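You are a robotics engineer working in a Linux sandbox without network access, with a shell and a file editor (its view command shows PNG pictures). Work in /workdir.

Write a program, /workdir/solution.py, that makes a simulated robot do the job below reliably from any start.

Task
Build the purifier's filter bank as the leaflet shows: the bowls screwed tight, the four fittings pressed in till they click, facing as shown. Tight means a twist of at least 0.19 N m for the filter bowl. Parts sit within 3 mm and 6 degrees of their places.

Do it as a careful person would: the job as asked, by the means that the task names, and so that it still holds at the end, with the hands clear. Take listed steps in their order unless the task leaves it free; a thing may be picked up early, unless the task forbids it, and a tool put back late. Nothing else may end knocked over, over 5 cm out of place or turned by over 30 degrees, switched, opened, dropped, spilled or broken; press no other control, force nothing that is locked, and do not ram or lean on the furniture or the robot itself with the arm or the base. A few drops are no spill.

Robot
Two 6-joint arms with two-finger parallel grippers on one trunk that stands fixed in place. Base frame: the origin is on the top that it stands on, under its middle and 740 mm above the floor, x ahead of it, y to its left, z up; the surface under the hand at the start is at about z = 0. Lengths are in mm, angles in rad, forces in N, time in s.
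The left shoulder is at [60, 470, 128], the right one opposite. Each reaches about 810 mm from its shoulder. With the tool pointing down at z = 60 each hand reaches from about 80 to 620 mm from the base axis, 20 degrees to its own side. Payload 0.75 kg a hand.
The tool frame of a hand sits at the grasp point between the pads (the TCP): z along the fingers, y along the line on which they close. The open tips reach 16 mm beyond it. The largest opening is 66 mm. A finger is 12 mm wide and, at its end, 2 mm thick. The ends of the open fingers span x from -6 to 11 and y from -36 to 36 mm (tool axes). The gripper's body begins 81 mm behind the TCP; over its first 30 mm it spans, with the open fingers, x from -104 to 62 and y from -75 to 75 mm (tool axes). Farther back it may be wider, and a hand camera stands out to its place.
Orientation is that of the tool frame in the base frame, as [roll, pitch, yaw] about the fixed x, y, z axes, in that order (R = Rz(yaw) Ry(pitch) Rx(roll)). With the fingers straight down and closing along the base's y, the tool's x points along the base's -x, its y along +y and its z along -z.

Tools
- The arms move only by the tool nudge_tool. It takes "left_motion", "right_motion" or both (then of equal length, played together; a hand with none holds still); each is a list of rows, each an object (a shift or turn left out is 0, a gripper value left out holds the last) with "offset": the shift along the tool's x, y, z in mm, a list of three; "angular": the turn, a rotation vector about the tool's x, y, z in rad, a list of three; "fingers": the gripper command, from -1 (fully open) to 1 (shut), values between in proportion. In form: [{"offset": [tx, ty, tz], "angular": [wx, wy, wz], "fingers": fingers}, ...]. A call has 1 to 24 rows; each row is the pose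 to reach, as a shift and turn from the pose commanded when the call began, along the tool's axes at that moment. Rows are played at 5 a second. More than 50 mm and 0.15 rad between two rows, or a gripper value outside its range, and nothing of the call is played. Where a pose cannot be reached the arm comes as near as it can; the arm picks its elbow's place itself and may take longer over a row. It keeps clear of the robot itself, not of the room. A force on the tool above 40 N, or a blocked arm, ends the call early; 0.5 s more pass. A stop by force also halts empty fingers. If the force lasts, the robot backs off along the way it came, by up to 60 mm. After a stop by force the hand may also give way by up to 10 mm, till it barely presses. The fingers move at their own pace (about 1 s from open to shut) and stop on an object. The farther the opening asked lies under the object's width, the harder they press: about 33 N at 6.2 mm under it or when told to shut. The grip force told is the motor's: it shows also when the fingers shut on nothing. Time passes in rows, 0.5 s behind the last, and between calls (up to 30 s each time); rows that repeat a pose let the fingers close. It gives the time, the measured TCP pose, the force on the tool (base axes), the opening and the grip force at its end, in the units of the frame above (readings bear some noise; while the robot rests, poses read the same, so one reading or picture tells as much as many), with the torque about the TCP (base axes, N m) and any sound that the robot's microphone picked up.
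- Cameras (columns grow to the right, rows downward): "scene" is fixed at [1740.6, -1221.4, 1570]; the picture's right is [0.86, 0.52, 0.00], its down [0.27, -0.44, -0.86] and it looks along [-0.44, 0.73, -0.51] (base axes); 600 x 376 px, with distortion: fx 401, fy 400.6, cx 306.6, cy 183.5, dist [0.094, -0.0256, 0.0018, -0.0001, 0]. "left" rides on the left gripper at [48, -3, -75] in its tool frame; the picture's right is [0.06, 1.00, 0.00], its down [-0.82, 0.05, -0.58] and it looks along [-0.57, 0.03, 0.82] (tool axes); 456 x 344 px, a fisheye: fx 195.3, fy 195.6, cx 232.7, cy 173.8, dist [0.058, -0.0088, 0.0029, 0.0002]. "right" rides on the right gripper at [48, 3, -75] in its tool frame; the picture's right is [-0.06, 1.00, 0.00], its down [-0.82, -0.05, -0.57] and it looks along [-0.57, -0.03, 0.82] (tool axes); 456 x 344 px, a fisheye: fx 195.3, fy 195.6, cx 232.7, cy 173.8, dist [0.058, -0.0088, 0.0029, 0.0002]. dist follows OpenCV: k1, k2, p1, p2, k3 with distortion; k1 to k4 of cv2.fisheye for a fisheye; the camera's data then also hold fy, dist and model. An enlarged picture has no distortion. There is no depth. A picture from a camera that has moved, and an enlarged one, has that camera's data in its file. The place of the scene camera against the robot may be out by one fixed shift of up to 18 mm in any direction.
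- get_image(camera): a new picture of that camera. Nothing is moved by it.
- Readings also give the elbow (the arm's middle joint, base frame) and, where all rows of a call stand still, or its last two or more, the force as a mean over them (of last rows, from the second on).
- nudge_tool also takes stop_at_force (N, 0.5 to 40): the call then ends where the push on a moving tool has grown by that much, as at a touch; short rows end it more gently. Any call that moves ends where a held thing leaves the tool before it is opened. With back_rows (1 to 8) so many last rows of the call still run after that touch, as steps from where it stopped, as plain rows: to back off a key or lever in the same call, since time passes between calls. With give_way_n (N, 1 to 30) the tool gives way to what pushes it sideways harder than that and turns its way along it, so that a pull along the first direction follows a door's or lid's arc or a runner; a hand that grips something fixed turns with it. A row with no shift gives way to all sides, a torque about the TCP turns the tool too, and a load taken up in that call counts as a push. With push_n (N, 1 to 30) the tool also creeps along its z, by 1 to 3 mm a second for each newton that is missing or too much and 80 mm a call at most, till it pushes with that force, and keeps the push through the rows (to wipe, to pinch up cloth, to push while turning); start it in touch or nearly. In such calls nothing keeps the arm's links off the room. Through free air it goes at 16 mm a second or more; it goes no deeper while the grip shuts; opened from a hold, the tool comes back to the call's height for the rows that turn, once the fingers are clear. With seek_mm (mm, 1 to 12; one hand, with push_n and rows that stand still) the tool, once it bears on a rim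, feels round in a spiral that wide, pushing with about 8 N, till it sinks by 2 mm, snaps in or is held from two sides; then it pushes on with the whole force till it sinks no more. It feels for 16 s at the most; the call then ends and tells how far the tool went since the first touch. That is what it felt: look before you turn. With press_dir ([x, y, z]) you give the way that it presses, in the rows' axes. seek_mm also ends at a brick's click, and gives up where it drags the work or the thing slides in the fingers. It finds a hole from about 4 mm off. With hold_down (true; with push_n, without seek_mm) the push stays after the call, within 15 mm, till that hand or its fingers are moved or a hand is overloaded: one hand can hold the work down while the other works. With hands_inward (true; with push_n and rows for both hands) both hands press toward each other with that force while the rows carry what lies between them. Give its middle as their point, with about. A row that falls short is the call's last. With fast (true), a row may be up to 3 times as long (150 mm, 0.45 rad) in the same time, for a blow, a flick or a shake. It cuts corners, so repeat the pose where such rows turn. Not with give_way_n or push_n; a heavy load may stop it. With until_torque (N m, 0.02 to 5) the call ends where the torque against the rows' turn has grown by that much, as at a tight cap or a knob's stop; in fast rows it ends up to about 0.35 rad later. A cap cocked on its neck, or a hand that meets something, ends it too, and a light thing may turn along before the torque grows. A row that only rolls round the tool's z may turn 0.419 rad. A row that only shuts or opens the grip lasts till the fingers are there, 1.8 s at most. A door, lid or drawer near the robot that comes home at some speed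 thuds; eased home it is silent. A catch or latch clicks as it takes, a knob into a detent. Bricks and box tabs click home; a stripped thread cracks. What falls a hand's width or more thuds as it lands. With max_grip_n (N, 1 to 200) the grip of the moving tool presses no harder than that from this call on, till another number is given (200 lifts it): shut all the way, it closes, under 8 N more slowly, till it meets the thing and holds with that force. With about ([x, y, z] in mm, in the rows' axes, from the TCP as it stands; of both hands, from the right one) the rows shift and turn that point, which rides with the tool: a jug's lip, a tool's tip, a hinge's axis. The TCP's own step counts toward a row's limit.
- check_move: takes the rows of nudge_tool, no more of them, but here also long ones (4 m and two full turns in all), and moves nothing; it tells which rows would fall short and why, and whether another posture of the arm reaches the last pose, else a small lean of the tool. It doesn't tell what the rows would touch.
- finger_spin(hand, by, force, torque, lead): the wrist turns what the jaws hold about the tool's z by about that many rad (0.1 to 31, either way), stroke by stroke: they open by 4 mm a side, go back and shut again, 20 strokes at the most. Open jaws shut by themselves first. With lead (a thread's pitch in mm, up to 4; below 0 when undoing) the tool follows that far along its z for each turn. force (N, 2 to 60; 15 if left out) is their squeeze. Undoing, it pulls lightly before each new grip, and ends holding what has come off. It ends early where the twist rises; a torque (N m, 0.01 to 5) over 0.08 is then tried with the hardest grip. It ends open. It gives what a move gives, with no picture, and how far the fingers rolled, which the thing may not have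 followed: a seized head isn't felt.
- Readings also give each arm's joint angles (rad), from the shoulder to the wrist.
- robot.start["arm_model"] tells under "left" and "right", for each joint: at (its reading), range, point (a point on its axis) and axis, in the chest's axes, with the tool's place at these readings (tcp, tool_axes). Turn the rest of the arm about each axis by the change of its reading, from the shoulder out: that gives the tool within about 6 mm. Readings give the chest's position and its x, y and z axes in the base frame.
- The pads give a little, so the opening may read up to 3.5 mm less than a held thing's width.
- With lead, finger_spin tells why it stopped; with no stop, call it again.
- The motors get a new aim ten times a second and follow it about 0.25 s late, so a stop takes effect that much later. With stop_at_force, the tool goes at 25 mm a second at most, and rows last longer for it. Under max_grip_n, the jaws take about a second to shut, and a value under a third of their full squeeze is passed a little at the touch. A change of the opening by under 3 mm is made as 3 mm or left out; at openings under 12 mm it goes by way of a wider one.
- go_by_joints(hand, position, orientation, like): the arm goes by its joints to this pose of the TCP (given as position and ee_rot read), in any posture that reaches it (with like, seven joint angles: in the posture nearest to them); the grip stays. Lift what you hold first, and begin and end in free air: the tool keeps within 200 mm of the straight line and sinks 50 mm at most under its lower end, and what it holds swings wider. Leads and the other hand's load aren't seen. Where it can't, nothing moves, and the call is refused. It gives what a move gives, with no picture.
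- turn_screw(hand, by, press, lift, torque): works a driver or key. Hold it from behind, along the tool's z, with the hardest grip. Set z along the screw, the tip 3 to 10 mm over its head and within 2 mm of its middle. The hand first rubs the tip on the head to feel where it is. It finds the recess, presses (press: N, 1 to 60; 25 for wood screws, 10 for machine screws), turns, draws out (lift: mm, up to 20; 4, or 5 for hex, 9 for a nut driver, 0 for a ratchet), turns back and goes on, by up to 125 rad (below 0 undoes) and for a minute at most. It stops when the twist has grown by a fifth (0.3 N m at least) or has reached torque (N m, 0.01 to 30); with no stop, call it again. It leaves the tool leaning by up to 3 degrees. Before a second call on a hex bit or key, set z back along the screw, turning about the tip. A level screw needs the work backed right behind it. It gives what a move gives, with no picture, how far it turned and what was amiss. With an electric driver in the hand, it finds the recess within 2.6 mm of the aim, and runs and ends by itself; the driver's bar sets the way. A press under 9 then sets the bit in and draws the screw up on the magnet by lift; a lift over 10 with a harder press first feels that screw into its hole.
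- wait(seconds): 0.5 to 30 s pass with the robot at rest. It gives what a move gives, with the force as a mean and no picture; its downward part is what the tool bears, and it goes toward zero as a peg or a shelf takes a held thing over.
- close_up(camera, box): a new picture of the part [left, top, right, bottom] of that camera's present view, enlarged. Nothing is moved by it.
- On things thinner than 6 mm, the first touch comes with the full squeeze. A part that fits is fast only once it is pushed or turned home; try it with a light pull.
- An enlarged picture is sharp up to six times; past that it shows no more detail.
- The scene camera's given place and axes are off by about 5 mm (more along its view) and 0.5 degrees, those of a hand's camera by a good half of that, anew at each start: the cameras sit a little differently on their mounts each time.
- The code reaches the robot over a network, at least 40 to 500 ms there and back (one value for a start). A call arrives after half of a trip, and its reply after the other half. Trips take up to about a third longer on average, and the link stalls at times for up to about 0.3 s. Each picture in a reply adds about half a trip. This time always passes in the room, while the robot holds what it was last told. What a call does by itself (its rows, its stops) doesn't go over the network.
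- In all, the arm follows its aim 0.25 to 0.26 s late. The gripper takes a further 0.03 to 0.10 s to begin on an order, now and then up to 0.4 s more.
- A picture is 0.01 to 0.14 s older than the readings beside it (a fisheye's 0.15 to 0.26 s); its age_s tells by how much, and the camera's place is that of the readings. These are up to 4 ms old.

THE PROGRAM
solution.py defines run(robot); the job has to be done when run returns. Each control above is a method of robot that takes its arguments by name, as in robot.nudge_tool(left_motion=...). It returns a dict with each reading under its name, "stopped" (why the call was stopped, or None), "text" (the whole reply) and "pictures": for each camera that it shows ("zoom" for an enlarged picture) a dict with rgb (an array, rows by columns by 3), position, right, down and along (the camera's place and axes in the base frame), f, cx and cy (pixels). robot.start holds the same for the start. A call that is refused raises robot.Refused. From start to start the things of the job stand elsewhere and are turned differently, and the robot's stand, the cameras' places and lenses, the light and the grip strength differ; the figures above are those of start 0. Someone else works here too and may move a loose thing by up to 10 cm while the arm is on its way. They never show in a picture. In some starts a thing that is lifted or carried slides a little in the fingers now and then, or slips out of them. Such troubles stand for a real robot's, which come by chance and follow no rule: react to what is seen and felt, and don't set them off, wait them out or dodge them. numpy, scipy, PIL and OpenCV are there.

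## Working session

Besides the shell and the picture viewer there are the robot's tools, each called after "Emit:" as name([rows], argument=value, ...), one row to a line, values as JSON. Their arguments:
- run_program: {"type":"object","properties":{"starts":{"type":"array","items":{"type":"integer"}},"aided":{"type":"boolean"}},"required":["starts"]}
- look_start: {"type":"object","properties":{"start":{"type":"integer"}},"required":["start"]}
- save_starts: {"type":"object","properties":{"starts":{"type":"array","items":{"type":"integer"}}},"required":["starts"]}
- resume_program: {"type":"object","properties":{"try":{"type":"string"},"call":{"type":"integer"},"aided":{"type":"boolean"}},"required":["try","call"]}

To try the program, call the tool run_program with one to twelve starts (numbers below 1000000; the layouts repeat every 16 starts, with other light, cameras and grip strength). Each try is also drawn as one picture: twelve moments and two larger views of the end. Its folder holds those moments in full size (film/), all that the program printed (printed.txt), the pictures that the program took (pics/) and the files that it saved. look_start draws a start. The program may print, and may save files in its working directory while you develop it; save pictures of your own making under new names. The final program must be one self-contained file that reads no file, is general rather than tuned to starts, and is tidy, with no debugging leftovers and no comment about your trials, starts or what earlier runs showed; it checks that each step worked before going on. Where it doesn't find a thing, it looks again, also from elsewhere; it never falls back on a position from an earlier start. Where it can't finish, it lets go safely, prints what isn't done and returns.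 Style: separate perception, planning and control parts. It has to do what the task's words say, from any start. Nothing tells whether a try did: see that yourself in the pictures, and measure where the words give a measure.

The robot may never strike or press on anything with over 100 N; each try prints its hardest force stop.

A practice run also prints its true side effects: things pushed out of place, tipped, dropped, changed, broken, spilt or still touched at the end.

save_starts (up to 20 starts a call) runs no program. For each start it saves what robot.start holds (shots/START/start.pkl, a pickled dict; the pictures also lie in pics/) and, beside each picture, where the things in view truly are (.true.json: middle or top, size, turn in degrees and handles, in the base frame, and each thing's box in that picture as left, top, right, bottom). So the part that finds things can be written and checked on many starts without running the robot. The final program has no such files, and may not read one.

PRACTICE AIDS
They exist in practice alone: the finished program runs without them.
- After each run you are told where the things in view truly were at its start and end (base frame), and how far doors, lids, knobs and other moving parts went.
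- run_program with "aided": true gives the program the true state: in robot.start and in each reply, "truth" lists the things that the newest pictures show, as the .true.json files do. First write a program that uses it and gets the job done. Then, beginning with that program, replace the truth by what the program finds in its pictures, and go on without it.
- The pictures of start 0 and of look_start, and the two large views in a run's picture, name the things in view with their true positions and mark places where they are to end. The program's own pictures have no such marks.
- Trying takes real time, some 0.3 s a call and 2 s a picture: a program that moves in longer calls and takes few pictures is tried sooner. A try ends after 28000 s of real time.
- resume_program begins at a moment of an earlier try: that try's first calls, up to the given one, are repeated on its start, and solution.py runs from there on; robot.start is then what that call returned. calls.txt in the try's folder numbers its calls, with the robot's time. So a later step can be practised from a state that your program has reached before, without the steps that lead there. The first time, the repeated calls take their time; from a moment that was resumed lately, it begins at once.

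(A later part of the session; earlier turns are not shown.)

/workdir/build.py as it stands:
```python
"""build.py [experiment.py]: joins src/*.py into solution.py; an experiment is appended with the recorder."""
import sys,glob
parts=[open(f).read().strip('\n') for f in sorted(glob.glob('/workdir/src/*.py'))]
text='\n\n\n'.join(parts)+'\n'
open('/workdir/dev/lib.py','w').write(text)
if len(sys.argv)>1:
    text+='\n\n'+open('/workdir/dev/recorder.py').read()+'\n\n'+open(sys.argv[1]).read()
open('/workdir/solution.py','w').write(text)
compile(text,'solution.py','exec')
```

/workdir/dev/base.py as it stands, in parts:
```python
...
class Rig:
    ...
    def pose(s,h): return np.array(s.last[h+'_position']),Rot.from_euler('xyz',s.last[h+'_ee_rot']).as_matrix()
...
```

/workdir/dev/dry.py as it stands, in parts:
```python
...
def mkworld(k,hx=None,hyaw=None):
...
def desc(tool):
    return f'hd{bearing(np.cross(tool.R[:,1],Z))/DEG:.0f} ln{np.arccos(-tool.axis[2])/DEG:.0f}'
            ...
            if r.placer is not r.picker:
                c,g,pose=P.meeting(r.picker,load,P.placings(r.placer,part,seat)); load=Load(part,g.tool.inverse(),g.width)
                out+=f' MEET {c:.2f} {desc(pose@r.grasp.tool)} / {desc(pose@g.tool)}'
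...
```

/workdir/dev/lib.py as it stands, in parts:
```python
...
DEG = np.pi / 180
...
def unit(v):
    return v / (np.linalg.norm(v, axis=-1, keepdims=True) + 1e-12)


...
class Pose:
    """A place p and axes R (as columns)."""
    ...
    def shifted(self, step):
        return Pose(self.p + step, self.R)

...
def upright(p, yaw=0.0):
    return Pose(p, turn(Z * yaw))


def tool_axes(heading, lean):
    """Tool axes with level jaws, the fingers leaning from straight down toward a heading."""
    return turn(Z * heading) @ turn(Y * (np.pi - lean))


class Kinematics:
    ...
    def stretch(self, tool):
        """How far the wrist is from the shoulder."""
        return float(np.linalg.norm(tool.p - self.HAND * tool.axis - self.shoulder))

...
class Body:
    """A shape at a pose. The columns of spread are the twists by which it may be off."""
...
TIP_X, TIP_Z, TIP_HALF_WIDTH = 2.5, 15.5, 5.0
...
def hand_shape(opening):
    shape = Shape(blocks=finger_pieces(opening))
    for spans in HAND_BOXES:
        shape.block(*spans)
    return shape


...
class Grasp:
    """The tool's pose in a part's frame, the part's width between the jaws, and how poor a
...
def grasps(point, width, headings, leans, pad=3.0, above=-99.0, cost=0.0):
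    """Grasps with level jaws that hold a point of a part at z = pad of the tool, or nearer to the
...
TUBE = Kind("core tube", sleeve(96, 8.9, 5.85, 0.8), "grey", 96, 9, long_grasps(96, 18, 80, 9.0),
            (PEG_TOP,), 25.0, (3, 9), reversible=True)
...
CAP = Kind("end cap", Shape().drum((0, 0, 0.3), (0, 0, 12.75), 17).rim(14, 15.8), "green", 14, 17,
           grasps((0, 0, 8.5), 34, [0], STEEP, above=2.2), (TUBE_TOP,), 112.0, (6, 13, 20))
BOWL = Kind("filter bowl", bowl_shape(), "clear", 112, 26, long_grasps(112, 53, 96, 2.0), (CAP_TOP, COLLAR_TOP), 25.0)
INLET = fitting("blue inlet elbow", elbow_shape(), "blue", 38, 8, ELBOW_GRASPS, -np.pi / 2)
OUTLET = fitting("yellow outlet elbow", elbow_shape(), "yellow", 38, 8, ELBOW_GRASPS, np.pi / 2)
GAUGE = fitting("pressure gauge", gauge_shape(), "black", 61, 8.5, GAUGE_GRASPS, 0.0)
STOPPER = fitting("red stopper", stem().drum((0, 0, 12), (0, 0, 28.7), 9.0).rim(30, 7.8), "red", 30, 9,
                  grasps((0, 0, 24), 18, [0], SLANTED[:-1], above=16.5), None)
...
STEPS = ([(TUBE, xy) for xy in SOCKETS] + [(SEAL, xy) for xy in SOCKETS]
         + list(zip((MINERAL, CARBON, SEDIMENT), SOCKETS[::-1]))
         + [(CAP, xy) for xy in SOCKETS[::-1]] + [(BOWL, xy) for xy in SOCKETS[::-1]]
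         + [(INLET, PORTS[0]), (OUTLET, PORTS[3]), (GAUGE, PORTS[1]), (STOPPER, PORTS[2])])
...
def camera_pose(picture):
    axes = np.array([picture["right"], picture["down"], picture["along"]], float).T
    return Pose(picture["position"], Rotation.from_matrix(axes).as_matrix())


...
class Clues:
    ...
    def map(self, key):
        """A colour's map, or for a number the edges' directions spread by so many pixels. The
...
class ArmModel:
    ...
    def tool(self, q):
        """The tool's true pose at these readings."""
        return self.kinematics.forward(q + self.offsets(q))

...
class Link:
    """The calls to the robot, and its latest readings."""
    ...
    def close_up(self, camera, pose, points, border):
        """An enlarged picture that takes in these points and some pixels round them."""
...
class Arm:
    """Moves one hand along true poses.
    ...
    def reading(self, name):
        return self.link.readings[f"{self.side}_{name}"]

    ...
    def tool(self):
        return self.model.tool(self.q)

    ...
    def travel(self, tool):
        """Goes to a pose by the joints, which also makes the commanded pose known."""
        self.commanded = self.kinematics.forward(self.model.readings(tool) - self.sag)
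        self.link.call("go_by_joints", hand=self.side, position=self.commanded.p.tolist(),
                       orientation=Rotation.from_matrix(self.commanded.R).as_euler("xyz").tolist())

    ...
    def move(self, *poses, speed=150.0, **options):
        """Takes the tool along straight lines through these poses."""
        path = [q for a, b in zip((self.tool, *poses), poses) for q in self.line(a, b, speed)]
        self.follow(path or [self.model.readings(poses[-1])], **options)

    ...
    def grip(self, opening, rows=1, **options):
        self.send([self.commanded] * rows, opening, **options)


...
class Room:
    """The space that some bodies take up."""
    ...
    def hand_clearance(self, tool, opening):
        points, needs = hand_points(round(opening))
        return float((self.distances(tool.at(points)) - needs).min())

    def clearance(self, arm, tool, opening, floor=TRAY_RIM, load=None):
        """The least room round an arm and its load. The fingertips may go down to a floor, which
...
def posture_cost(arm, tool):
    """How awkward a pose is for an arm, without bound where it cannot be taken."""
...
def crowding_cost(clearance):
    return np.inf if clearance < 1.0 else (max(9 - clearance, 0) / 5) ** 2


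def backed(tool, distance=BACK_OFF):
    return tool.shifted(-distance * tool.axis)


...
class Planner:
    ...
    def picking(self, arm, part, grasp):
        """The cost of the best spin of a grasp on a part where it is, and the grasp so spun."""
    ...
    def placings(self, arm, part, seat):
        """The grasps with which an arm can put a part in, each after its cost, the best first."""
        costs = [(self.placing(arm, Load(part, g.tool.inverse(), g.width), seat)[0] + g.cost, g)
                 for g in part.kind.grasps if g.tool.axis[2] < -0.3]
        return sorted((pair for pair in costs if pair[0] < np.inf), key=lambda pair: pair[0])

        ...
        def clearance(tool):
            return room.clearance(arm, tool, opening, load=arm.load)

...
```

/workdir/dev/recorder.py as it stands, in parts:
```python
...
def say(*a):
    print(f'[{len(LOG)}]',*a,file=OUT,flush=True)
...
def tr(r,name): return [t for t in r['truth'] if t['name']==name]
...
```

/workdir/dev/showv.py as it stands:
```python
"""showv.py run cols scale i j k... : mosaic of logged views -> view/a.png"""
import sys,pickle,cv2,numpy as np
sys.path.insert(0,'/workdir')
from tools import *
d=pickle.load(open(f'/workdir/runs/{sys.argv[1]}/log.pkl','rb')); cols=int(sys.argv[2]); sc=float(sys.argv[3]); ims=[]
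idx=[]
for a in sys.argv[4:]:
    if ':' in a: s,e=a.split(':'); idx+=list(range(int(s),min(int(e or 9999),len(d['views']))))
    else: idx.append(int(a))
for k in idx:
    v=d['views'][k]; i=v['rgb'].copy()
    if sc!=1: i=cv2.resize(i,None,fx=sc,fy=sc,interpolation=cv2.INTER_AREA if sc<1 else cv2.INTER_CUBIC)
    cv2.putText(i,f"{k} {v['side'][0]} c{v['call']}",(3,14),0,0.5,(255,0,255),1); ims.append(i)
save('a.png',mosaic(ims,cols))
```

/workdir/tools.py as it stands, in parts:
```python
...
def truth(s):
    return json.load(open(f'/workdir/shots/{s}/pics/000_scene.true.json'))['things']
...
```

```bash
cd /workdir/dev && cat > t28.py <<'EOF'
from dry import *
k=int(sys.argv[1]); hx=float(sys.argv[2]) if len(sys.argv)>2 else None
w,arms,P=mkworld(k,hx); L,R=arms
for kind,seat in STEPS:
    part=[p for p in w.parts if p.kind is kind and not p.seat][0]
    if kind in (INLET,GAUGE):
        print(kind.name,part.pose.p,part.pose.yaw/DEG)
        for a in arms:
            pl=P.placings(a,part,seat); print(a.side,'placings',[(round(c,2),kind.grasps.index(g),desc(g.tool)) for c,g in pl])
        picks=[(P.picking(L,part,g),i) for i,g in enumerate(kind.grasps)]
        print('picks',[(round(c,2),i,desc(g.tool)) for (c,g),i in picks if g])
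        for (c,g),i in picks:
            if not g: continue
            giver=Room([Body(hand_shape(round(g.width)),g.tool)])
            print(i,[round(giver.hand_clearance(h.tool,h.width),1) for c,h in pl])
    part.seat=seat; part.pose=upright((*seat,kind.home),kind.facing or 0)
EOF
export OMP_NUM_THREADS=1 OPENBLAS_NUM_THREADS=1; python3 t28.py 0
```

```text
blue inlet elbow [524.5 361.6   6. ] -84.39999999999999
left placings []
right placings [(np.float64(0.91), 13, 'hd180 ln25'), (np.float64(1.11), 12, 'hd180 ln15'), (np.float64(1.23), 24, 'hd180 ln15'), (np.float64(1.3), 14, 'hd180 ln35'), (np.float64(1.43), 25, 'hd180 ln25'), (np.float64(1.46), 23, 'hd180 ln5'), (np.float64(1.81), 15, 'hd180 ln45'), (np.float64(1.84), 26, 'hd180 ln35'), (np.float64(1.89), 0, 'hd0 ln25'), (np.float64(2.45), 16, 'hd180 ln55'), (np.float64(2.45), 27, 'hd180 ln45'), (np.float64(2.74), 1, 'hd0 ln10'), (np.float64(3.21), 17, 'hd180 ln65'), (np.float64(3.23), 28, 'hd180 ln55'), (np.float64(4.12), 29, 'hd180 ln65')]
picks [(np.float64(0.53), 1, 'hd0 ln10'), (np.float64(0.53), 2, 'hd0 ln5'), (np.float64(0.76), 3, 'hd0 ln15'), (np.float64(0.98), 4, 'hd0 ln25'), (np.float64(1.16), 5, 'hd0 ln35'), (np.float64(1.29), 6, 'hd0 ln45'), (np.float64(1.36), 7, 'hd0 ln55'), (np.float64(0.9), 9, 'hd180 ln25'), (np.float64(0.83), 10, 'hd180 ln10'), (np.float64(0.86), 11, 'hd180 ln5'), (np.float64(1.09), 12, 'hd180 ln15'), (np.float64(1.56), 13, 'hd180 ln25'), (np.float64(1.86), 18, 'hd0 ln45'), (np.float64(1.97), 19, 'hd0 ln55'), (np.float64(1.4), 21, 'hd180 ln40'), (np.float64(0.81), 23, 'hd180 ln5'), (np.float64(2.96), 24, 'hd180 ln15')]
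1 [-31.4, -12.1, -17.4, -26.7, -33.3, -21.7, -26.7, -26.7, -32.4, -26.7, -26.7, -12.0, -26.6, -26.7, -18.7]
2 [-26.7, -34.0, -26.7, -26.7, -26.7, -29.8, -26.7, -26.7, -14.7, -18.7, -24.7, -32.4, -11.2, -18.7, -18.7]
3 [-26.7, -26.7, -26.7, -26.7, -26.7, -26.7, -18.7, -25.1, -15.2, -11.2, -18.2, -16.3, -18.7, -18.7, -18.7]
4 [-26.7, -26.7, -26.7, -18.7, -25.9, -26.7, -11.2, -16.1, -12.8, -18.7, -18.7, -14.4, -16.5, -18.7, -1.7]
5 [-18.7, -26.7, -26.7, -11.2, -15.8, -26.7, -18.7, -18.3, -2.8, -16.5, -18.7, -20.4, -2.6, -2.9, -1.2]
6 [-11.2, -18.7, -17.3, -18.7, -16.8, -26.7, -16.5, -18.7, -2.7, -2.6, -4.3, -4.3, -2.6, -1.1, -1.3]
7 [-18.7, -11.2, -15.1, -16.5, -18.7, -18.7, -2.6, -5.9, -2.5, -2.6, -1.1, -2.8, -2.3, -1.0, -1.3]
9 [-25.0, -26.7, -26.7, -3.5, -10.9, -26.7, -3.5, -1.1, -9.0, -3.3, -1.0, -13.8, -2.9, -0.8, -0.8]
10 [-26.7, -26.7, -26.7, -26.7, -26.7, -26.7, -11.6, -23.4, -13.8, -3.5, -0.9, -16.1, -3.4, -0.7, -0.6]
11 [-26.7, -31.6, -31.3, -26.7, -26.7, -17.0, -26.7, -26.7, -16.1, -25.0, -26.7, -34.0, -3.5, -9.7, -0.7]
12 [-31.6, -12.0, -16.6, -26.7, -31.6, -22.6, -26.7, -26.7, -30.0, -26.7, -26.7, -12.1, -25.0, -26.7, -10.1]
13 [-12.0, -34.0, -23.3, -31.6, -15.8, -30.7, -26.7, -32.4, -19.0, -26.7, -26.7, -31.4, -26.7, -26.7, -26.7]
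18 [-13.7, -18.5, -13.0, -18.7, -18.7, -24.2, -12.3, -18.7, -2.1, -1.2, -0.1, -2.8, -1.1, 0.8, 1.5]
19 [-18.7, -13.8, -18.7, -12.1, -18.7, -14.6, -1.3, -1.6, -1.9, -1.1, 0.3, -2.5, -1.0, 1.0, 1.2]
21 [-3.0, -7.5, 0.8, -2.9, 0.5, -22.2, -2.3, 0.6, -10.2, -1.3, 0.9, -7.7, -1.4, 1.4, 2.1]
23 [-31.9, -21.9, -31.7, -26.7, -26.7, -12.0, -26.7, -26.7, -17.8, -26.7, -26.7, -21.3, -11.4, -22.7, -2.9]
24 [-22.3, -16.6, -12.0, -31.5, -31.7, -34.0, -26.7, -26.7, -34.0, -26.7, -26.7, -17.1, -26.7, -26.7, -22.7]
pressure gauge [526.9 307.    6. ] 2.4000000000000004
left placings []
right placings [(np.float64(3.15), 33, 'hd0 ln5')]
picks [(np.float64(0.37), 0, 'hd-90 ln25'), (np.float64(0.2), 1, 'hd-90 ln10'), (np.float64(0.25), 2, 'hd-90 ln5'), (np.float64(0.34), 3, 'hd-90 ln15'), (np.float64(0.49), 4, 'hd-90 ln25'), (np.float64(0.68), 5, 'hd-90 ln35'), (np.float64(0.9), 6, 'hd-90 ln45'), (np.float64(1.14), 7, 'hd-90 ln55'), (np.float64(1.37), 8, 'hd-90 ln65'), (np.float64(0.49), 9, 'hd90 ln25'), (np.float64(0.54), 10, 'hd90 ln10'), (np.float64(0.64), 11, 'hd90 ln5'), (np.float64(0.72), 12, 'hd90 ln15'), (np.float64(0.89), 13, 'hd90 ln25'), (np.float64(1.44), 14, 'hd90 ln35'), (np.float64(0.25), 18, 'hd-90 ln5'), (np.float64(0.34), 19, 'hd-90 ln15'), (np.float64(0.48), 20, 'hd-90 ln25'), (np.float64(0.63), 21, 'hd-90 ln33'), (np.float64(0.77), 22, 'hd-90 ln40'), (np.float64(0.64), 23, 'hd90 ln5'), (np.float64(0.72), 24, 'hd90 ln15'), (np.float64(0.95), 25, 'hd90 ln25'), (np.float64(1.42), 26, 'hd90 ln33'), (np.float64(1.99), 27, 'hd90 ln40'), (np.float64(0.92), 28, 'hd-90 ln45'), (np.float64(1.15), 29, 'hd-90 ln55'), (np.float64(1.37), 30, 'hd-90 ln65'), (np.float64(0.16), 32, 'hd0 ln10'), (np.float64(0.03), 33, 'hd0 ln5'), (np.float64(0.05), 34, 'hd0 ln15'), (np.float64(0.11), 35, 'hd0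 ln25'), (np.float64(0.65), 36, 'hd0 ln35'), (np.float64(1.7), 37, 'hd0 ln45'), (np.float64(2.56), 38, 'hd0 ln55'), (np.float64(3.06), 39, 'hd0 ln65'), (np.float64(1.04), 40, 'hd180 ln25'), (np.float64(1.17), 41, 'hd180 ln10'), (np.float64(1.24), 42, 'hd180 ln5'), (np.float64(1.88), 43, 'hd180 ln15')]
0 [-22.3]
1 [-28.9]
2 [-16.8]
3 [-28.9]
4 [-17.2]
5 [-24.9]
6 [-21.6]
7 [-9.8]
8 [-10.0]
9 [-22.3]
10 [-28.9]
11 [-16.8]
12 [-28.9]
13 [-17.2]
14 [-24.9]
18 [-16.4]
19 [-28.3]
20 [-17.4]
21 [-17.0]
22 [-17.1]
23 [-16.4]
24 [-28.3]
25 [-17.4]
26 [-17.0]
27 [-17.1]
28 [-14.7]
29 [-8.9]
30 [-6.7]
32 [-31.4]
33 [-12.0]
34 [-34.0]
35 [-21.5]
36 [-14.4]
37 [-16.5]
38 [-12.1]
39 [-2.4]
40 [-16.2]
41 [-34.0]
42 [-20.2]
43 [-33.3]
```

```bash
cd /workdir/dev && cat > t29.py <<'EOF'
from dry import *
from tools import truth
print([t for t in truth(0)][:3]); print(set(t['name'] for k in range(16) for t in truth(k)))
for k in (0,1,2,3,5,6,7,9,11,13,14,15):
    w,arms,P=mkworld(k)
    print(k,'head',w.head.p[:2],round(w.head.yaw/DEG),'leaf',w.leaflet.p[:2],round(w.leaflet.yaw/DEG),'leaf x at y=-150,0,150',[round(w.leaflet.p[0]-(y-w.leaflet.p[1])*np.tan(w.leaflet.yaw)) for y in (-150,0,150)],
      'tube',min([p.pose.p[:2] for p in w.parts if p.kind is TUBE],key=lambda p:p[1]),'stop',[p.pose.p[:2] for p in w.parts if p.kind is STOPPER][0],'bowl',max([p.pose.p[:2] for p in w.parts if p.kind is BOWL],key=lambda p:p[1]),'cap',max([p.pose.p[:2] for p in w.parts if p.kind is CAP],key=lambda p:p[1]))
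EOF
export OMP_NUM_THREADS=1 OPENBLAS_NUM_THREADS=1; python3 t29.py; grep -n "press\|before\|try\|down\|sought\|hover" ../runs/010_start0/out.txt | head -90
```

```text
[{'name': 'filter head', 'centre': [419.0, -38.0, 24.0], 'size': [300.0, 132.0, 47.0], 'yaw': 91.0, 'tilt': 0, 'foot_top_z': [0.0, 47.0], 'box': [186, 247, 242, 293]}, {'name': 'core tube', 'centre': [366.0, 185.0, 52.0], 'size': [18.0, 18.0, 96.0], 'yaw': 92.0, 'tilt': 0, 'foot_top_z': [4.0, 100.0], 'box': [231, 232, 236, 246]}, {'name': 'rubber seal', 'centre': [446.0, 188.0, 9.0], 'size': [32.0, 32.0, 9.0], 'yaw': 92.0, 'tilt': 0, 'foot_top_z': [4.0, 13.0]}]
{'outlet elbow', 'sediment cartridge', 'inlet elbow', 'rubber seal', 'filter bowl', 'mineral cartridge', 'filter head', 'pressure gauge', 'core tube', 'carbon cartridge', 'end cap', 'flush stopper'}
0 head [419.39 -33.07] 1 leaf [267.5 -64.3] 4 leaf x at y=-150,0,150 [273, 263, 254] tube [367.  190.6] stop [531.1 190. ] bowl [ 389.3 -248.3] cap [ 554.9 -248. ]
1 head [508.79  21.57] 4 leaf [305.3  30.2] 3 leaf x at y=-150,0,150 [315, 307, 299] tube [405.4 247.9] stop [568.9 235.6] bowl [ 429.5 -205.1] cap [ 595.4 -211.1]
2 head [521.27  23.71] -1 leaf [298.1 -76. ] -8 leaf x at y=-150,0,150 [287, 309, 331] tube [407.5 269.5] stop [569.5 241. ] bowl [ 432.5 -203.6] cap [ 598.1 -203.9]
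3 head [454.91 -38.26] -2 leaf [290.9  -6.7] 13 leaf x at y=-150,0,150 [324, 289, 255] tube [412.  185.5] stop [575.5 177.1] bowl [ 427.1 -257.9] cap [ 591.5 -261.5]
5 head [462.11 -27.59] 11 leaf [ 329.6 -140.8] -4 leaf x at y=-150,0,150 [329, 338, 348] tube [437.5 217.9] stop [600.4 197.2] bowl [ 437.6 -253.4] cap [ 602.6 -256.4]
6 head [483.12  14.85] -6 leaf [314.3  70.7] -5 leaf x at y=-150,0,150 [296, 308, 321] tube [424.6 266.5] stop [586.6 238. ] bowl [ 416.9 -221. ] cap [ 582.5 -220.4]
7 head [493.76   8.9 ] 4 leaf [307.1  86. ] -5 leaf x at y=-150,0,150 [285, 299, 313] tube [436.  246.4] stop [600.4 244.6] bowl [ 425.6 -207.2] cap [ 590.6 -210.5]
9 head [537.78  25.54] 5 leaf [338.6 140. ] -1 leaf x at y=-150,0,150 [335, 337, 339] tube [455.5 256.9] stop [619.9 259. ] bowl [ 442.1 -199.1] cap [ 607.1 -198.5]
11 head [452.89  14.83] -3 leaf [271.1 131. ] 4 leaf x at y=-150,0,150 [293, 281, 270] tube [366.1 256.6] stop [529.6 234.1] bowl [ 381.5 -209. ] cap [ 547.1 -212. ]
13 head [520.78  27.  ] -9 leaf [317.9 -91.3] -9 leaf x at y=-150,0,150 [308, 333, 358] tube [442. 265.] stop [605.5 246.1] bowl [ 446.9 -197.6] cap [ 611.6 -197. ]
14 head [401.97 -31.64] 2 leaf [ 271.1 -104.8] -4 leaf x at y=-150,0,150 [268, 278, 289] tube [361. 205.] stop [525.4 193.6] bowl [ 381.8 -257.9] cap [ 547.4 -260.6]
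15 head [446.89  24.67] 3 leaf [314.3 -20.2] 1 leaf x at y=-150,0,150 [317, 314, 310] tube [446.5 258.1] stop [610.9 259. ] bowl [ 427.1 -229.4] cap [ 592.4 -226.1]
23:[39] hover foot [ 0.57 -0.36 53.76] tilt [-0.09 -0.01] F [4.9, -7.8, 1.1] op 16.4
24:[40] hover foot [-0.38  0.73 51.63] tilt [ 0.07 -0.06] F [6.0, -7.6, 1.5] op 16.4
25:[41] hover foot [-0.68  0.44 50.68] tilt [ 0.05 -0.12] F [-1.9, 2.3, 0.5] op 16.4
26:[42] try foot [ 1.34 -1.38 41.98] tilt [-0.15  0.31] F [0.3, -0.4, 1.8] op 16.4
27:[43] down foot [ 1.23 -1.06 26.28] tilt [-0.08  0.22] F [0.4, -1.7, 2.4] op 16.4
28:[43] before foot [ 1.23 -1.06 26.28] tilt [-0.08  0.22] F [0.4, -1.7, 2.4] op 16.4
29:[44] press 4 foot [ 0.61 -0.47 25.57] tilt [0.09 0.06] F [-3.8, 3.6, 5.2] op 16.4
30:[44] before foot [ 0.61 -0.47 25.57] tilt [0.09 0.06] F [-3.8, 3.6, 5.2] op 16.4
31:[45] press 8 foot [ 0.44 -0.21 25.47] tilt [ 0.15 -0.04] F [2.5, -4.7, 17.8] op 16.4
32:[45] before foot [ 0.44 -0.21 25.47] tilt [ 0.15 -0.04] F [2.5, -4.7, 17.8] op 16.4
33:[46] press 14 foot [-0.04  0.82 25.23] tilt [ 0.03 -0.25] F [2.4, -4.6, 20.3] op 16.4
40:[65] hover foot [ -0.92  -0.92 126.9 ] tilt [-0.07  0.03] F [5.1, -7.0, 1.1] op 15.7
41:[66] hover foot [ -1.33  -0.54 122.69] tilt [0.04 0.05] F [3.6, -5.5, 1.1] op 15.7
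42:[67] hover foot [ -0.68   0.6  123.88] tilt [ 0.11 -0.06] F [-4.2, 5.5, -2.4] op 15.7
43:[68] try foot [  1.5   -2.85 122.71] tilt [-0.56  1.01] F [1.7, -2.9, 13.2] op 15.7
44:[69] hover foot [ -0.18  -0.07 128.69] tilt [ 0.1  -0.05] F [-4.1, 7.7, -3.2] op 15.7
45:[70] hover foot [  1.03  -1.14 127.53] tilt [-0.35  0.18] F [2.6, -3.0, 2.0] op 15.7
46:[71] hover foot [  0.14  -1.24 123.24] tilt [-0.32  0.14] F [3.5, -5.1, 1.1] op 15.7
47:[72] try foot [  1.08  -3.01 122.45] tilt [-0.78  1.35] F [3.1, -4.2, 14.2] op 15.7
48:[73] hover foot [ -1.46   1.36 125.45] tilt [ 0.38 -0.29] F [-5.1, 7.6, -2.3] op 15.7
49:[74] hover foot [ -0.8    0.18 124.76] tilt [0.16 0.05] F [0.8, -2.0, 1.4] op 15.7
50:[75] hover foot [  0.36  -0.13 124.24] tilt [-0.21  0.15] F [1.7, -2.2, 2.7] op 15.7
51:[76] try foot [  1.95  -2.72 122.35] tilt [-0.66  0.88] F [2.8, -4.1, 13.6] op 15.7
52:[77] hover foot [  0.1   -0.24 130.72] tilt [-0.21  0.06] F [-4.4, 5.6, -2.4] op 15.7
53:[78] hover foot [  0.22  -1.59 122.84] tilt [0.11 0.14] F [0.4, -2.1, 2.3] op 15.7
54:[79] hover foot [  0.49  -0.63 122.19] tilt [-0.   -0.07] F [5.8, -5.9, 0.7] op 15.7
55:[80] try foot [  0.07  -0.51 122.24] tilt [-0.49  0.71] F [4.9, -6.2, 5.8] op 15.7
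56:[81] down foot [  2.3   -3.76 122.03] tilt [-1.58  2.6 ] F [-1.4, 2.3, 18.1] op 15.7
57:[82] down foot [  4.51  -7.52 121.84] tilt [-3.12  4.74] F [-3.3, 3.8, 30.2] op 15.7
58:[83] down foot [  5.12  -8.41 122.09] tilt [-3.53  5.49] F [-5.2, 7.9, 33.6] op 15.7
65:[103] hover foot [  0.91  -2.09 124.54] tilt [-0.14  0.08] F [-3.1, -4.5, -2.4] op 37.1
66:[104] hover foot [ -0.33  -1.8  122.48] tilt [0.16 0.35] F [-4.7, -5.4, -2.1] op 37.1
67:[105] hover foot [  0.75   1.21 123.85] tilt [-0.01 -0.18] F [1.3, 1.7, 1.1] op 37.1
68:[106] try foot [  1.72  -0.04 115.56] tilt [-0.22 -0.  ] F [5.0, 5.9, 1.4] op 37.1
69:[107] down foot [ 0.88 -0.1  94.64] tilt [-0.14  0.09] F [4.7, 6.0, 1.3] op 37.1
70:[108] down foot [ 0.39  0.6  75.85] tilt [-0.13 -0.15] F [1.1, 0.7, 0.6] op 37.1
71:[109] down foot [ 0.89 -0.12 53.94] tilt [-0.09 -0.11] F [0.9, 1.6, 0.8] op 37.1
72:[110] down foot [ 0.92 -0.67 35.32] tilt [-0.09  0.04] F [0.8, 2.0, 1.1] op 37.1
73:[111] down foot [ 0.93 -1.06 33.62] tilt [-0.09  0.04] F [0.2, 1.3, 0.3] op 37.1
74:[111] before foot [ 0.93 -1.06 33.62] tilt [-0.09  0.04] F [0.2, 1.3, 0.3] op 37.1
75:[112] press 4 foot [-0.67 -2.99 25.51] tilt [0.46 0.7 ] F [-0.5, -0.7, -0.5] op 36.8
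76:[112] before foot [-0.67 -2.99 25.51] tilt [0.46 0.7 ] F [-0.5, -0.7, -0.5] op 36.8
77:[113] press 8 foot [-1.75 -4.62 18.06] tilt [0.72 0.93] F [0.2, 0.2, 17.6] op 36.8
84:[132] hover foot [ -1.31   0.66 128.92] tilt [ 0.15 -0.16] F [-5.3, -5.8, -1.3] op 32.9
85:[133] hover foot [  0.4    1.05 125.28] tilt [-0.27 -0.4 ] F [-0.1, 0.9, 2.3] op 32.9
86:[134] hover foot [ -0.02   0.54 123.13] tilt [-0.11 -0.01] F [-2.3, -2.5, 2.1] op 32.9
87:[135] try foot [  2.32   1.63 120.24] tilt [-0.7  -0.56] F [1.7, 3.0, 8.3] op 32.5
88:[136] hover foot [  0.55   0.7  131.84] tilt [-0.1  -0.02] F [-1.1, -1.1, -2.1] op 32.5
89:[137] hover foot [  0.12   1.08 126.84] tilt [ 0.07 -0.24] F [1.1, 0.4, 0.9] op 32.5
90:[138] hover foot [  0.92   0.05 122.55] tilt [-0.27  0.04] F [2.4, 3.4, 1.6] op 32.5
91:[139] try foot [  1.93   2.11 116.26] tilt [-0.73 -0.77] F [1.6, 2.1, 9.3] op 32.2
92:[140] down foot [  2.02   2.02 116.26] tilt [-0.65 -0.83] F [1.4, 1.9, 9.1] op 32.2
93:[140] before foot [  2.02   2.02 116.26] tilt [-0.65 -0.83] F [1.4, 1.9, 9.1] op 32.2
94:[141] press 4 foot [  1.4    0.66 115.52] tilt [-0.54 -0.62] F [2.9, 3.2, 10.8] op 31.8
95:[141] before foot [  1.4    0.66 115.52] tilt [-0.54 -0.62] F [2.9, 3.2, 10.8] op 31.8
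96:[142] press 8 foot [  1.29  -0.08 115.6 ] tilt [-0.47 -0.46] F [4.7, 5.6, 17.7] op 31.8
97:[142] before foot [  1.29  -0.08 115.6 ] tilt [-0.47 -0.46] F [4.7, 5.6, 17.7] op 31.8
98:[143] press 14 foot [  0.97  -1.36 115.27] tilt [-0.37 -0.17] F [4.9, 6.2, 25.6] op 31.8
104:[161] hover foot [  0.41  -1.   132.67] tilt [-0.08  0.06] F [0.9, 1.2, 1.2] op 52.8
105:[162] hover foot [  0.2   -0.18 130.67] tilt [-0.08  0.06] F [1.0, 0.1, 1.4] op 52.8
106:[163] hover foot [ -1.    -0.81 128.24] tilt [0.23 0.09] F [3.2, 3.8, 1.1] op 52.8
107:[164] try foot [ -0.37  -0.12 120.36] tilt [0.16 0.  ] F [3.1, 3.0, 0.6] op 52.8
108:[165] down foot [  0.3    0.4  103.99] tilt [-0.07 -0.18] F [1.9, 2.6, 0.9] op 52.8
109:[166] down foot [-0.52  1.05 81.68] tilt [-0.06  0.03] F [1.1, 0.2, 1.2] op 52.8
110:[167] down foot [-0.4   0.94 62.89] tilt [-0.13 -0.05] F [-0.7, 0.5, 1.4] op 52.8
111:[168] down foot [-0.5   0.52 52.48] tilt [-0.13 -0.06] F [0.4, 1.0, 1.8] op 52.8
167:[262] hover foot [ 0.87 -1.72 44.58] tilt [-0.38  0.22] F [3.2, -3.4, 0.3] op 14.7
168:[263] hover foot [-0.28 -0.07 42.49] tilt [-0.06 -0.13] F [0.3, -1.2, 1.1] op 14.7
169:[264] hover foot [-0.63  0.55 40.11] tilt [ 0.02 -0.39] F [0.3, 0.3, 0.2] op 14.7
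170:[265] try foot [ 0.26 -1.48 38.11] tilt [-0.33  0.56] F [1.7, -0.1, 14.6] op 14.7
171:[266] hover foot [-0.53  0.36 46.02] tilt [ 0.23 -0.11] F [-3.6, 1.8, -1.2] op 14.7
172:[267] hover foot [ 0.71 -0.41 43.63] tilt [-0.13  0.12] F [2.3, -0.4, 1.7] op 14.7
173:[268] hover foot [ 1.28 -0.62 42.75] tilt [-0.26  0.2 ] F [3.3, -2.2, 0.7] op 14.7
174:[269] try foot [ 0.54 -1.23 37.99] tilt [-0.33  0.73] F [1.6, -0.4, 16.8] op 14.7
175:[270] hover foot [-0.75  0.96 44.02] tilt [0.22 0.02] F [-3.5, 2.9, -2.4] op 14.7
176:[271] hover foot [ 0.24 -0.19 43.02] tilt [-0.03  0.13] F [-5.7, 4.1, -0.8] op 14.7
177:[272] hover foot [-0.37  0.72 40.66] tilt [ 0.03 -0.1 ] F [1.4, -1.4, 2.0] op 14.7
178:[273] try foot [ 1.15 -1.62 38.01] tilt [-0.34  0.56] F [1.4, 0.2, 14.5] op 14.7
179:[274] hover foot [-1.58  1.2  44.11] tilt [ 0.25 -0.49] F [-1.2, 0.8, -2.4] op 14.7
180:[275] hover foot [-0.75 -1.43 43.6 ] tilt [0.04 0.12] F [0.2, -0.1, 0.8] op 14.7
181:[276] hover foot [ 0.56 -0.38 42.89] tilt [0.04 0.24] F [2.0, -2.4, 1.1] op 14.7
182:[277] try foot [ 2.11 -1.19 38.05] tilt [-0.5   0.45] F [1.5, 0.7, 15.1] op 14.7
183:[278] down foot [ 2.28 -1.35 38.06] tilt [-0.61  0.51] F [-0.1, 1.2, 14.8] op 14.7
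184:[278] before foot [ 2.28 -1.35 38.06] tilt [-0.61  0.51] F [-0.1, 1.2, 14.8] op 14.7
185:[279] press 4 foot [ 2.28 -1.36 38.07] tilt [-0.62  0.52] F [0.7, -1.4, 9.7] op 14.7
186:[279] before foot [ 2.28 -1.36 38.07] tilt [-0.62  0.52] F [0.7, -1.4, 9.7] op 14.7
187:[280] press 8 foot [ 1.83 -0.7  37.88] tilt [-0.47  0.34] F [2.4, -1.8, 14.2] op 14.7
188:[280] before foot [ 1.83 -0.7  37.88] tilt [-0.47  0.34] F [2.4, -1.8, 14.2] op 14.7
189:[281] press 12 foot [ 1.6  -0.53 37.78] tilt [-0.41  0.28] F [0.5, -2.1, 16.1] op 14.7
190:[281] before foot [ 1.6  -0.53 37.78] tilt [-0.41  0.28] F [0.5, -2.1, 16.1] op 14.7
```

```bash
cd /workdir && python3 dev/showv.py 012_start7 3 1 12 14 15 18 20 21
```

```text
(no output)
```

View /workdir/view/a.png

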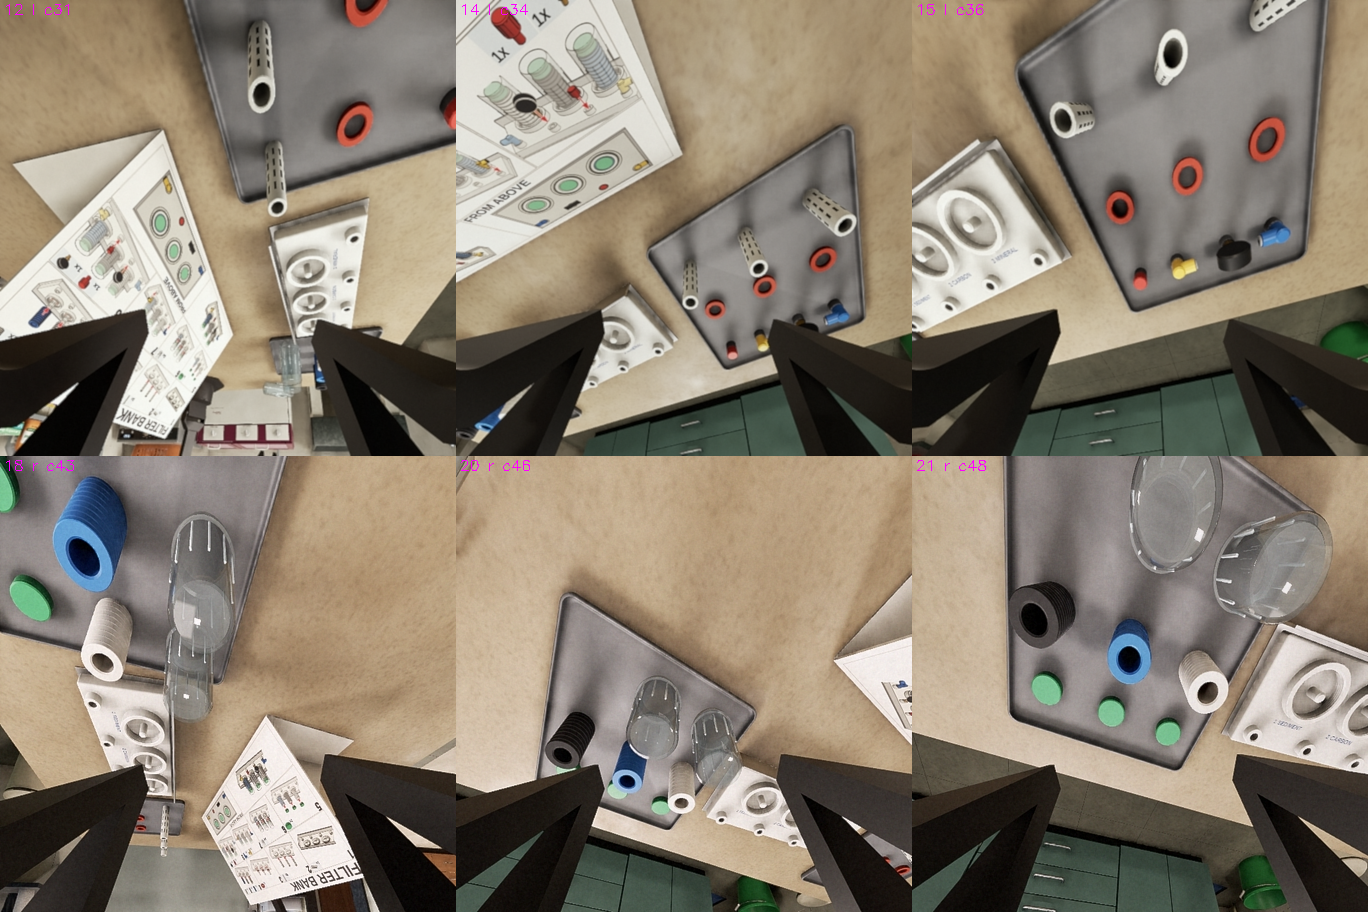

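```bash
cd /workdir/dev && cat > t30.py <<'EOF'
from dry import *
def G(point,z,y,width,depth):
    z=unit(np.array(z,float)); y=unit(np.array(y,float)-z*(z@y)); R=np.array([np.cross(y,z),y,z]).T
    return Grasp(Pose(np.array(point,float)-R@[TIP_X,0,TIP_Z-depth],R),width,0)
def dirs():
    yield (0,0),-Z
    for l in range(10,80,5):
        for a in range(0,360,10): yield (l,a),tool_axes(a*DEG,l*DEG)[:,2]
def fam(kind):
    out=[]
    for tag,z in dirs():
        for s in (1,-1):
            lev=np.cross(Z,z) if tag[0] else Y
            if kind is STOPPER: out.append((('lev',tag,s),G((0,0,25),z,s*lev,18,7)))
            if kind is GAUGE:
                if abs(z[0])<.02:
                    for py,pz in ((0,53),(-8*np.sign(z[1]),50),(-12*np.sign(z[1]),42)): out.append((('face',tag,s,py,pz),G((0,py,pz),z,s*X,17,6)))
                if abs(z[0])<.75: out.append((('rim',tag,s),G((0,0,42),z,s*np.cross(X,z),38,5)))
            if kind in (INLET,OUTLET):
                if abs(z[1])<.02: out.append((('body',tag,s),G((1,0,31),z,s*Y,16,7)))
                if abs(z[0])<.85: out.append((('branch',tag,s),G((16,0,29),z,s*np.cross(X,z),15,5)))
    return out
FAM={k:fam(k) for k in (INLET,OUTLET,GAUGE,STOPPER)}
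for k in map(int,sys.argv[2:]):
  for hx in map(float,sys.argv[1].split(',')):
    w,arms,P=mkworld(k,hx); L,R=arms; out=f'{k} x{hx:.0f} y{w.head.p[1]:.0f} yaw{w.head.yaw/DEG:.0f}'
    for kind,seat in STEPS:
        part=[p for p in w.parts if p.kind is kind and not p.seat][0]
        if kind.clicks:
            room=P.room(part); arm=R if kind in (INLET,GAUGE) else L; res=[]
            for tag,g in FAM[kind]:
                T=lambda z: w.head@upright((*seat,z),kind.facing or 0)@g.tool
                pc=max(posture_cost(arm,t) for t in (T(28),T(48)))
                if pc>4: continue
                c=room.clearance(arm,T(28),g.width+8)
                if c<1: continue
                c=min(c,room.clearance(arm,T(48),g.width),room.clearance(arm,backed(T(28),25),g.width+8))
                res.append((pc+crowding_cost(c),c,pc,tag))
            res.sort(key=lambda r:r[0]); seen=set(); out+=f'\n    {kind.name[:8]} n={len(res)}'
            for r in res:
                if r[3][0] not in seen: seen.add(r[3][0]); out+=f' | cl {r[1]:.1f} pc {r[2]:.1f} {r[3]}'
        part.seat=seat; part.pose=upright((*seat,kind.home),kind.facing or 0)
    print(out,flush=True)
EOF
export OMP_NUM_THREADS=1 OPENBLAS_NUM_THREADS=1; (python3 t30.py 380,419 0 14 > o1.txt &  python3 t30.py 420,450 9 13 5 > o2.txt; wait); cat o1.txt o2.txt | sed 's/np.float64//g'
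```

```text
0 x380 y-33 yaw1
    blue inl n=406 | cl 10.2 pc 0.1 ('branch', (15, 300), -1) | cl 9.5 pc 0.3 ('body', (20, 180), -1)
    yellow o n=355 | cl 8.8 pc 0.1 ('branch', (25, 240), -1) | cl 9.5 pc 0.2 ('body', (20, 180), -1)
    pressure n=128 | cl 8.9 pc 0.1 ('rim', (10, 110), 1)
    red stop n=22 | cl 6.3 pc 0.6 ('lev', (45, 240), -1)
0 x419 y-33 yaw1
    blue inl n=356 | cl 8.8 pc 0.2 ('branch', (25, 120), -1) | cl 9.5 pc 0.3 ('body', (20, 180), -1)
    yellow o n=289 | cl 8.8 pc 0.1 ('branch', (25, 240), -1) | cl 9.5 pc 0.2 ('body', (20, 180), -1)
    pressure n=81 | cl 8.4 pc 0.2 ('rim', (15, 100), 1)
    red stop n=12 | cl 6.3 pc 1.5 ('lev', (45, 240), -1)
14 x380 y-32 yaw2
    blue inl n=402 | cl 10.2 pc 0.1 ('branch', (15, 300), -1) | cl 9.5 pc 0.3 ('body', (20, 180), -1)
    yellow o n=362 | cl 8.8 pc 0.1 ('branch', (25, 240), -1) | cl 9.5 pc 0.2 ('body', (20, 180), -1)
    pressure n=111 | cl 8.9 pc 0.1 ('rim', (10, 110), 1)
    red stop n=22 | cl 6.3 pc 0.6 ('lev', (45, 240), -1)
14 x419 y-32 yaw2
    blue inl n=352 | cl 8.8 pc 0.2 ('branch', (25, 120), -1) | cl 9.5 pc 0.3 ('body', (20, 180), -1)
    yellow o n=299 | cl 8.8 pc 0.1 ('branch', (25, 240), -1) | cl 9.5 pc 0.2 ('body', (20, 180), -1)
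    pressure n=75 | cl 8.4 pc 0.2 ('rim', (15, 100), 1)
    red stop n=12 | cl 6.3 pc 1.3 ('lev', (45, 240), -1)
9 x420 y26 yaw5
    blue inl n=263 | cl 8.8 pc 0.1 ('branch', (25, 120), -1) | cl 9.5 pc 0.2 ('body', (20, 180), -1)
    yellow o n=230 | cl 7.9 pc 0.2 ('branch', (15, 170), -1) | cl 6.8 pc 0.2 ('body', (20, 180), -1)
    pressure n=20 | cl 5.9 pc 0.8 ('rim', (50, 110), 1)
    red stop n=2 | cl 2.4 pc 1.2 ('lev', (60, 250), 1)
9 x450 y26 yaw5
    blue inl n=230 | cl 8.8 pc 0.2 ('branch', (25, 120), -1) | cl 11.9 pc 0.3 ('body', (25, 180), -1)
    yellow o n=229 | cl 11.8 pc 0.2 ('branch', (20, 190), -1) | cl 11.2 pc 0.3 ('body', (25, 180), -1)
    pressure n=6 | cl 6.3 pc 1.6 ('rim', (45, 90), -1)
    red stop n=1 | cl 2.0 pc 1.1 ('lev', (60, 250), 1)
13 x420 y27 yaw-9
    blue inl n=352 | cl 11.5 pc 0.1 ('branch', (25, 130), -1) | cl 9.5 pc 0.2 ('body', (20, 180), -1)
    yellow o n=297 | cl 8.8 pc 0.2 ('branch', (25, 240), -1) | cl 9.5 pc 0.3 ('body', (20, 180), -1)
    pressure n=66 | cl 11.0 pc 0.3 ('rim', (45, 120), 1)
    red stop n=12 | cl 6.3 pc 1.6 ('lev', (45, 240), -1)
13 x450 y27 yaw-9
    blue inl n=308 | cl 8.8 pc 0.1 ('branch', (25, 120), -1) | cl 9.5 pc 0.2 ('body', (20, 180), -1)
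    yellow o n=243 | cl 9.1 pc 0.2 ('branch', (10, 210), -1) | cl 9.5 pc 0.3 ('body', (20, 180), -1)
    pressure n=36 | cl 5.9 pc 0.3 ('rim', (45, 110), 1)
    red stop n=6 | cl 4.0 pc 1.7 ('lev', (55, 250), 1)
5 x420 y-28 yaw11
    blue inl n=241 | cl 8.8 pc 0.2 ('branch', (25, 120), -1) | cl 9.5 pc 0.3 ('body', (20, 180), -1)
    yellow o n=366 | cl 10.8 pc 0.1 ('branch', (20, 230), -1) | cl 9.5 pc 0.1 ('body', (20, 180), -1)
    pressure n=0
    red stop n=22 | cl 6.3 pc 0.7 ('lev', (45, 240), -1)
5 x450 y-28 yaw11
    blue inl n=208 | cl 8.8 pc 0.3 ('branch', (25, 120), -1) | cl 10.9 pc 0.4 ('body', (25, 180), -1)
    yellow o n=317 | cl 11.5 pc 0.1 ('branch', (25, 230), -1) | cl 9.5 pc 0.1 ('body', (20, 180), -1)
    pressure n=0
    red stop n=12 | cl 6.3 pc 1.0 ('lev', (45, 240), 1)
```

```bash
cd /workdir && cat > dev/e8.py <<'EOF'
@recorded
def run(robot):
    link=Link(robot); L=Arm(link,'left'); R=Arm(link,'right')
    for arm,sg in ((L,1),(R,-1)): arm.travel(Pose([380,sg*450,320],tool_axes(0,0.1)))
    hy=tr(robot.start,'filter head')[0]['centre'][1]
    arm,sg,foot=(L,1,338) if hy>0 else (R,-1,325)
    sc=robot.start['pictures']['scene']
    def snap(n):
        pic=link.close_up('scene',camera_pose(sc),np.array([[x,y,z] for x in (0,600) for y in (-500,500) for z in (0,380)]),3)
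        cv2.imwrite(f'snap{n}.png',pic['rgb'][...,::-1])
    if hy>0:
        arm.grip(0,rows=2)
        p=Pose([foot+20,sg*150,170],tool_axes(-sg*2.4,.5))
        arm.move(p.shifted([60,0,120]),p)
        for i in range(12):
            arm.move(p.shifted(-X*12*(i+1)),speed=40,free=False); say('touch',arm.tool.p,arm.reading('wrist_force'))
            if np.linalg.norm(arm.reading('wrist_force'))>22: break
        snap(0)
        arm.move(p,p.shifted([60,0,120]),free=False)
    else:
        for z in (260,220,190,160,140,120,100):
            t=Pose([510,sg*30,z],tool_axes(-sg*.8,.35))
            arm.move(t,speed=100,free=False); say('stretch',arm.kinematics.stretch(t),arm.tool.p,arm.reading('wrist_force'),arm.reading('elbow'))
            if z in(190,100): snap(z)
EOF
python3 build.py dev/e8.py
```

```text
(no output)
```

Emit:
run_program(starts=[9,5], aided=true)

```text
start 9: the program ran to its end; ended at 36 s after 19 calls; force stops 0; side effects: none; picture: runs/013_start9/film.png
truly, at the start (base frame, mm): filter head middle [534.0, 19.0, 24.0], turned 94.0 degrees; core tube middle [454.0, 252.0, 52.0], turned 93.0 degrees; rubber seal middle [534.0, 256.0, 9.0], turned 93.0 degrees; sediment cartridge middle [522.0, -205.0, 44.0], turned 90.0 degrees; end cap middle [600.0, -365.0, 11.0], turned 90.0 degrees; core tube middle [450.0, 332.0, 52.0], turned 93.0 degrees; rubber seal middle [530.0, 336.0, 9.0], turned 93.0 degrees; carbon cartridge middle [522.0, -365.0, 44.0], turned 90.0 degrees; end cap middle [600.0, -285.0, 11.0], turned 90.0 degrees; core tube middle [447.0, 412.0, 52.0], turned 93.0 degrees; mineral cartridge middle [522.0, -285.0, 44.0], turned 90.0 degrees; end cap middle [600.0, -205.0, 11.0], turned 90.0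 degrees; filter bowl middle [482.0, -506.0, 28.0], turned -176.0 degrees; filter bowl middle [435.0, -285.0, 60.0], turned 90.0 degrees; filter bowl middle [435.0, -205.0, 60.0], turned 90.0 degrees; outlet elbow middle [616.0, 312.0, 25.0], turned 93.0 degrees
truly, at the end (base frame, mm): filter head middle [534.0, 19.0, 24.0], turned 94.0 degrees; core tube middle [454.0, 252.0, 52.0], turned 93.0 degrees; rubber seal middle [534.0, 256.0, 9.0], turned 93.0 degrees; sediment cartridge middle [522.0, -205.0, 44.0], turned 90.0 degrees; end cap middle [600.0, -365.0, 11.0], turned 90.0 degrees; core tube middle [450.0, 332.0, 52.0], turned 93.0 degrees; rubber seal middle [530.0, 336.0, 9.0], turned 93.0 degrees; carbon cartridge middle [522.0, -365.0, 44.0], turned 90.0 degrees; end cap middle [600.0, -285.0, 11.0], turned 90.0 degrees; core tube middle [447.0, 412.0, 52.0], turned 93.0 degrees; rubber seal middle [526.0, 415.0, 9.0], turned 93.0 degrees; mineral cartridge middle [522.0, -285.0, 44.0], turned 90.0 degrees; end cap middle [600.0, -205.0, 11.0], turned 90.0 degrees; filter bowl middle [482.0, -506.0, 28.0], turned -176.0 degrees; filter bowl middle [435.0, -285.0, 60.0], turned 90.0 degrees; filter bowl middle [435.0, -205.0, 60.0], turned 90.0 degrees

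start 5: the program ran to its end; ended at 17 s after 11 calls; force stops 0; side effects: none; picture: runs/013_start5/film.png
truly, at the start (base frame, mm): filter head middle [461.0, -27.0, 24.0], turned 101.0 degrees; core tube middle [435.0, 218.0, 52.0], turned 86.0 degrees; rubber seal middle [515.0, 212.0, 9.0], turned 86.0 degrees; sediment cartridge middle [522.0, -255.0, 44.0], turned 90.0 degrees; end cap middle [600.0, -415.0, 11.0], turned 90.0 degrees; core tube middle [441.0, 298.0, 52.0], turned 86.0 degrees; rubber seal middle [521.0, 292.0, 9.0], turned 86.0 degrees; carbon cartridge middle [522.0, -415.0, 44.0], turned 90.0 degrees; end cap middle [600.0, -335.0, 11.0], turned 90.0 degrees; core tube middle [447.0, 378.0, 52.0], turned 86.0 degrees; rubber seal middle [527.0, 372.0, 9.0], turned 86.0 degrees; mineral cartridge middle [522.0, -335.0, 44.0], turned 90.0 degrees; end cap middle [600.0, -255.0, 11.0], turned 90.0 degrees; filter bowl middle [452.0, -431.0, 60.0], turned -104.0 degrees; filter bowl middle [435.0, -335.0, 60.0], turned 90.0 degrees; filter bowl middle [435.0, -255.0, 60.0], turned 90.0 degrees
truly, at the end (base frame, mm): filter head middle [461.0, -27.0, 24.0], turned 101.0 degrees; core tube middle [435.0, 218.0, 52.0], turned 86.0 degrees; rubber seal middle [515.0, 212.0, 9.0], turned 86.0 degrees; sediment cartridge middle [522.0, -255.0, 44.0], turned 90.0 degrees; end cap middle [600.0, -415.0, 11.0], turned 90.0 degrees; core tube middle [441.0, 298.0, 52.0], turned 86.0 degrees; rubber seal middle [521.0, 292.0, 9.0], turned 86.0 degrees; carbon cartridge middle [522.0, -415.0, 44.0], turned 90.0 degrees; end cap middle [600.0, -335.0, 11.0], turned 90.0 degrees; core tube middle [447.0, 378.0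, 52.0], turned 86.0 degrees; rubber seal middle [527.0, 372.0, 9.0], turned 86.0 degrees; mineral cartridge middle [522.0, -335.0, 44.0], turned 90.0 degrees; end cap middle [600.0, -255.0, 11.0], turned 90.0 degrees; filter bowl middle [452.0, -431.0, 60.0], turned -104.0 degrees; filter bowl middle [435.0, -335.0, 60.0], turned 90.0 degrees; filter bowl middle [435.0, -255.0, 60.0], turned 90.0 degrees
```

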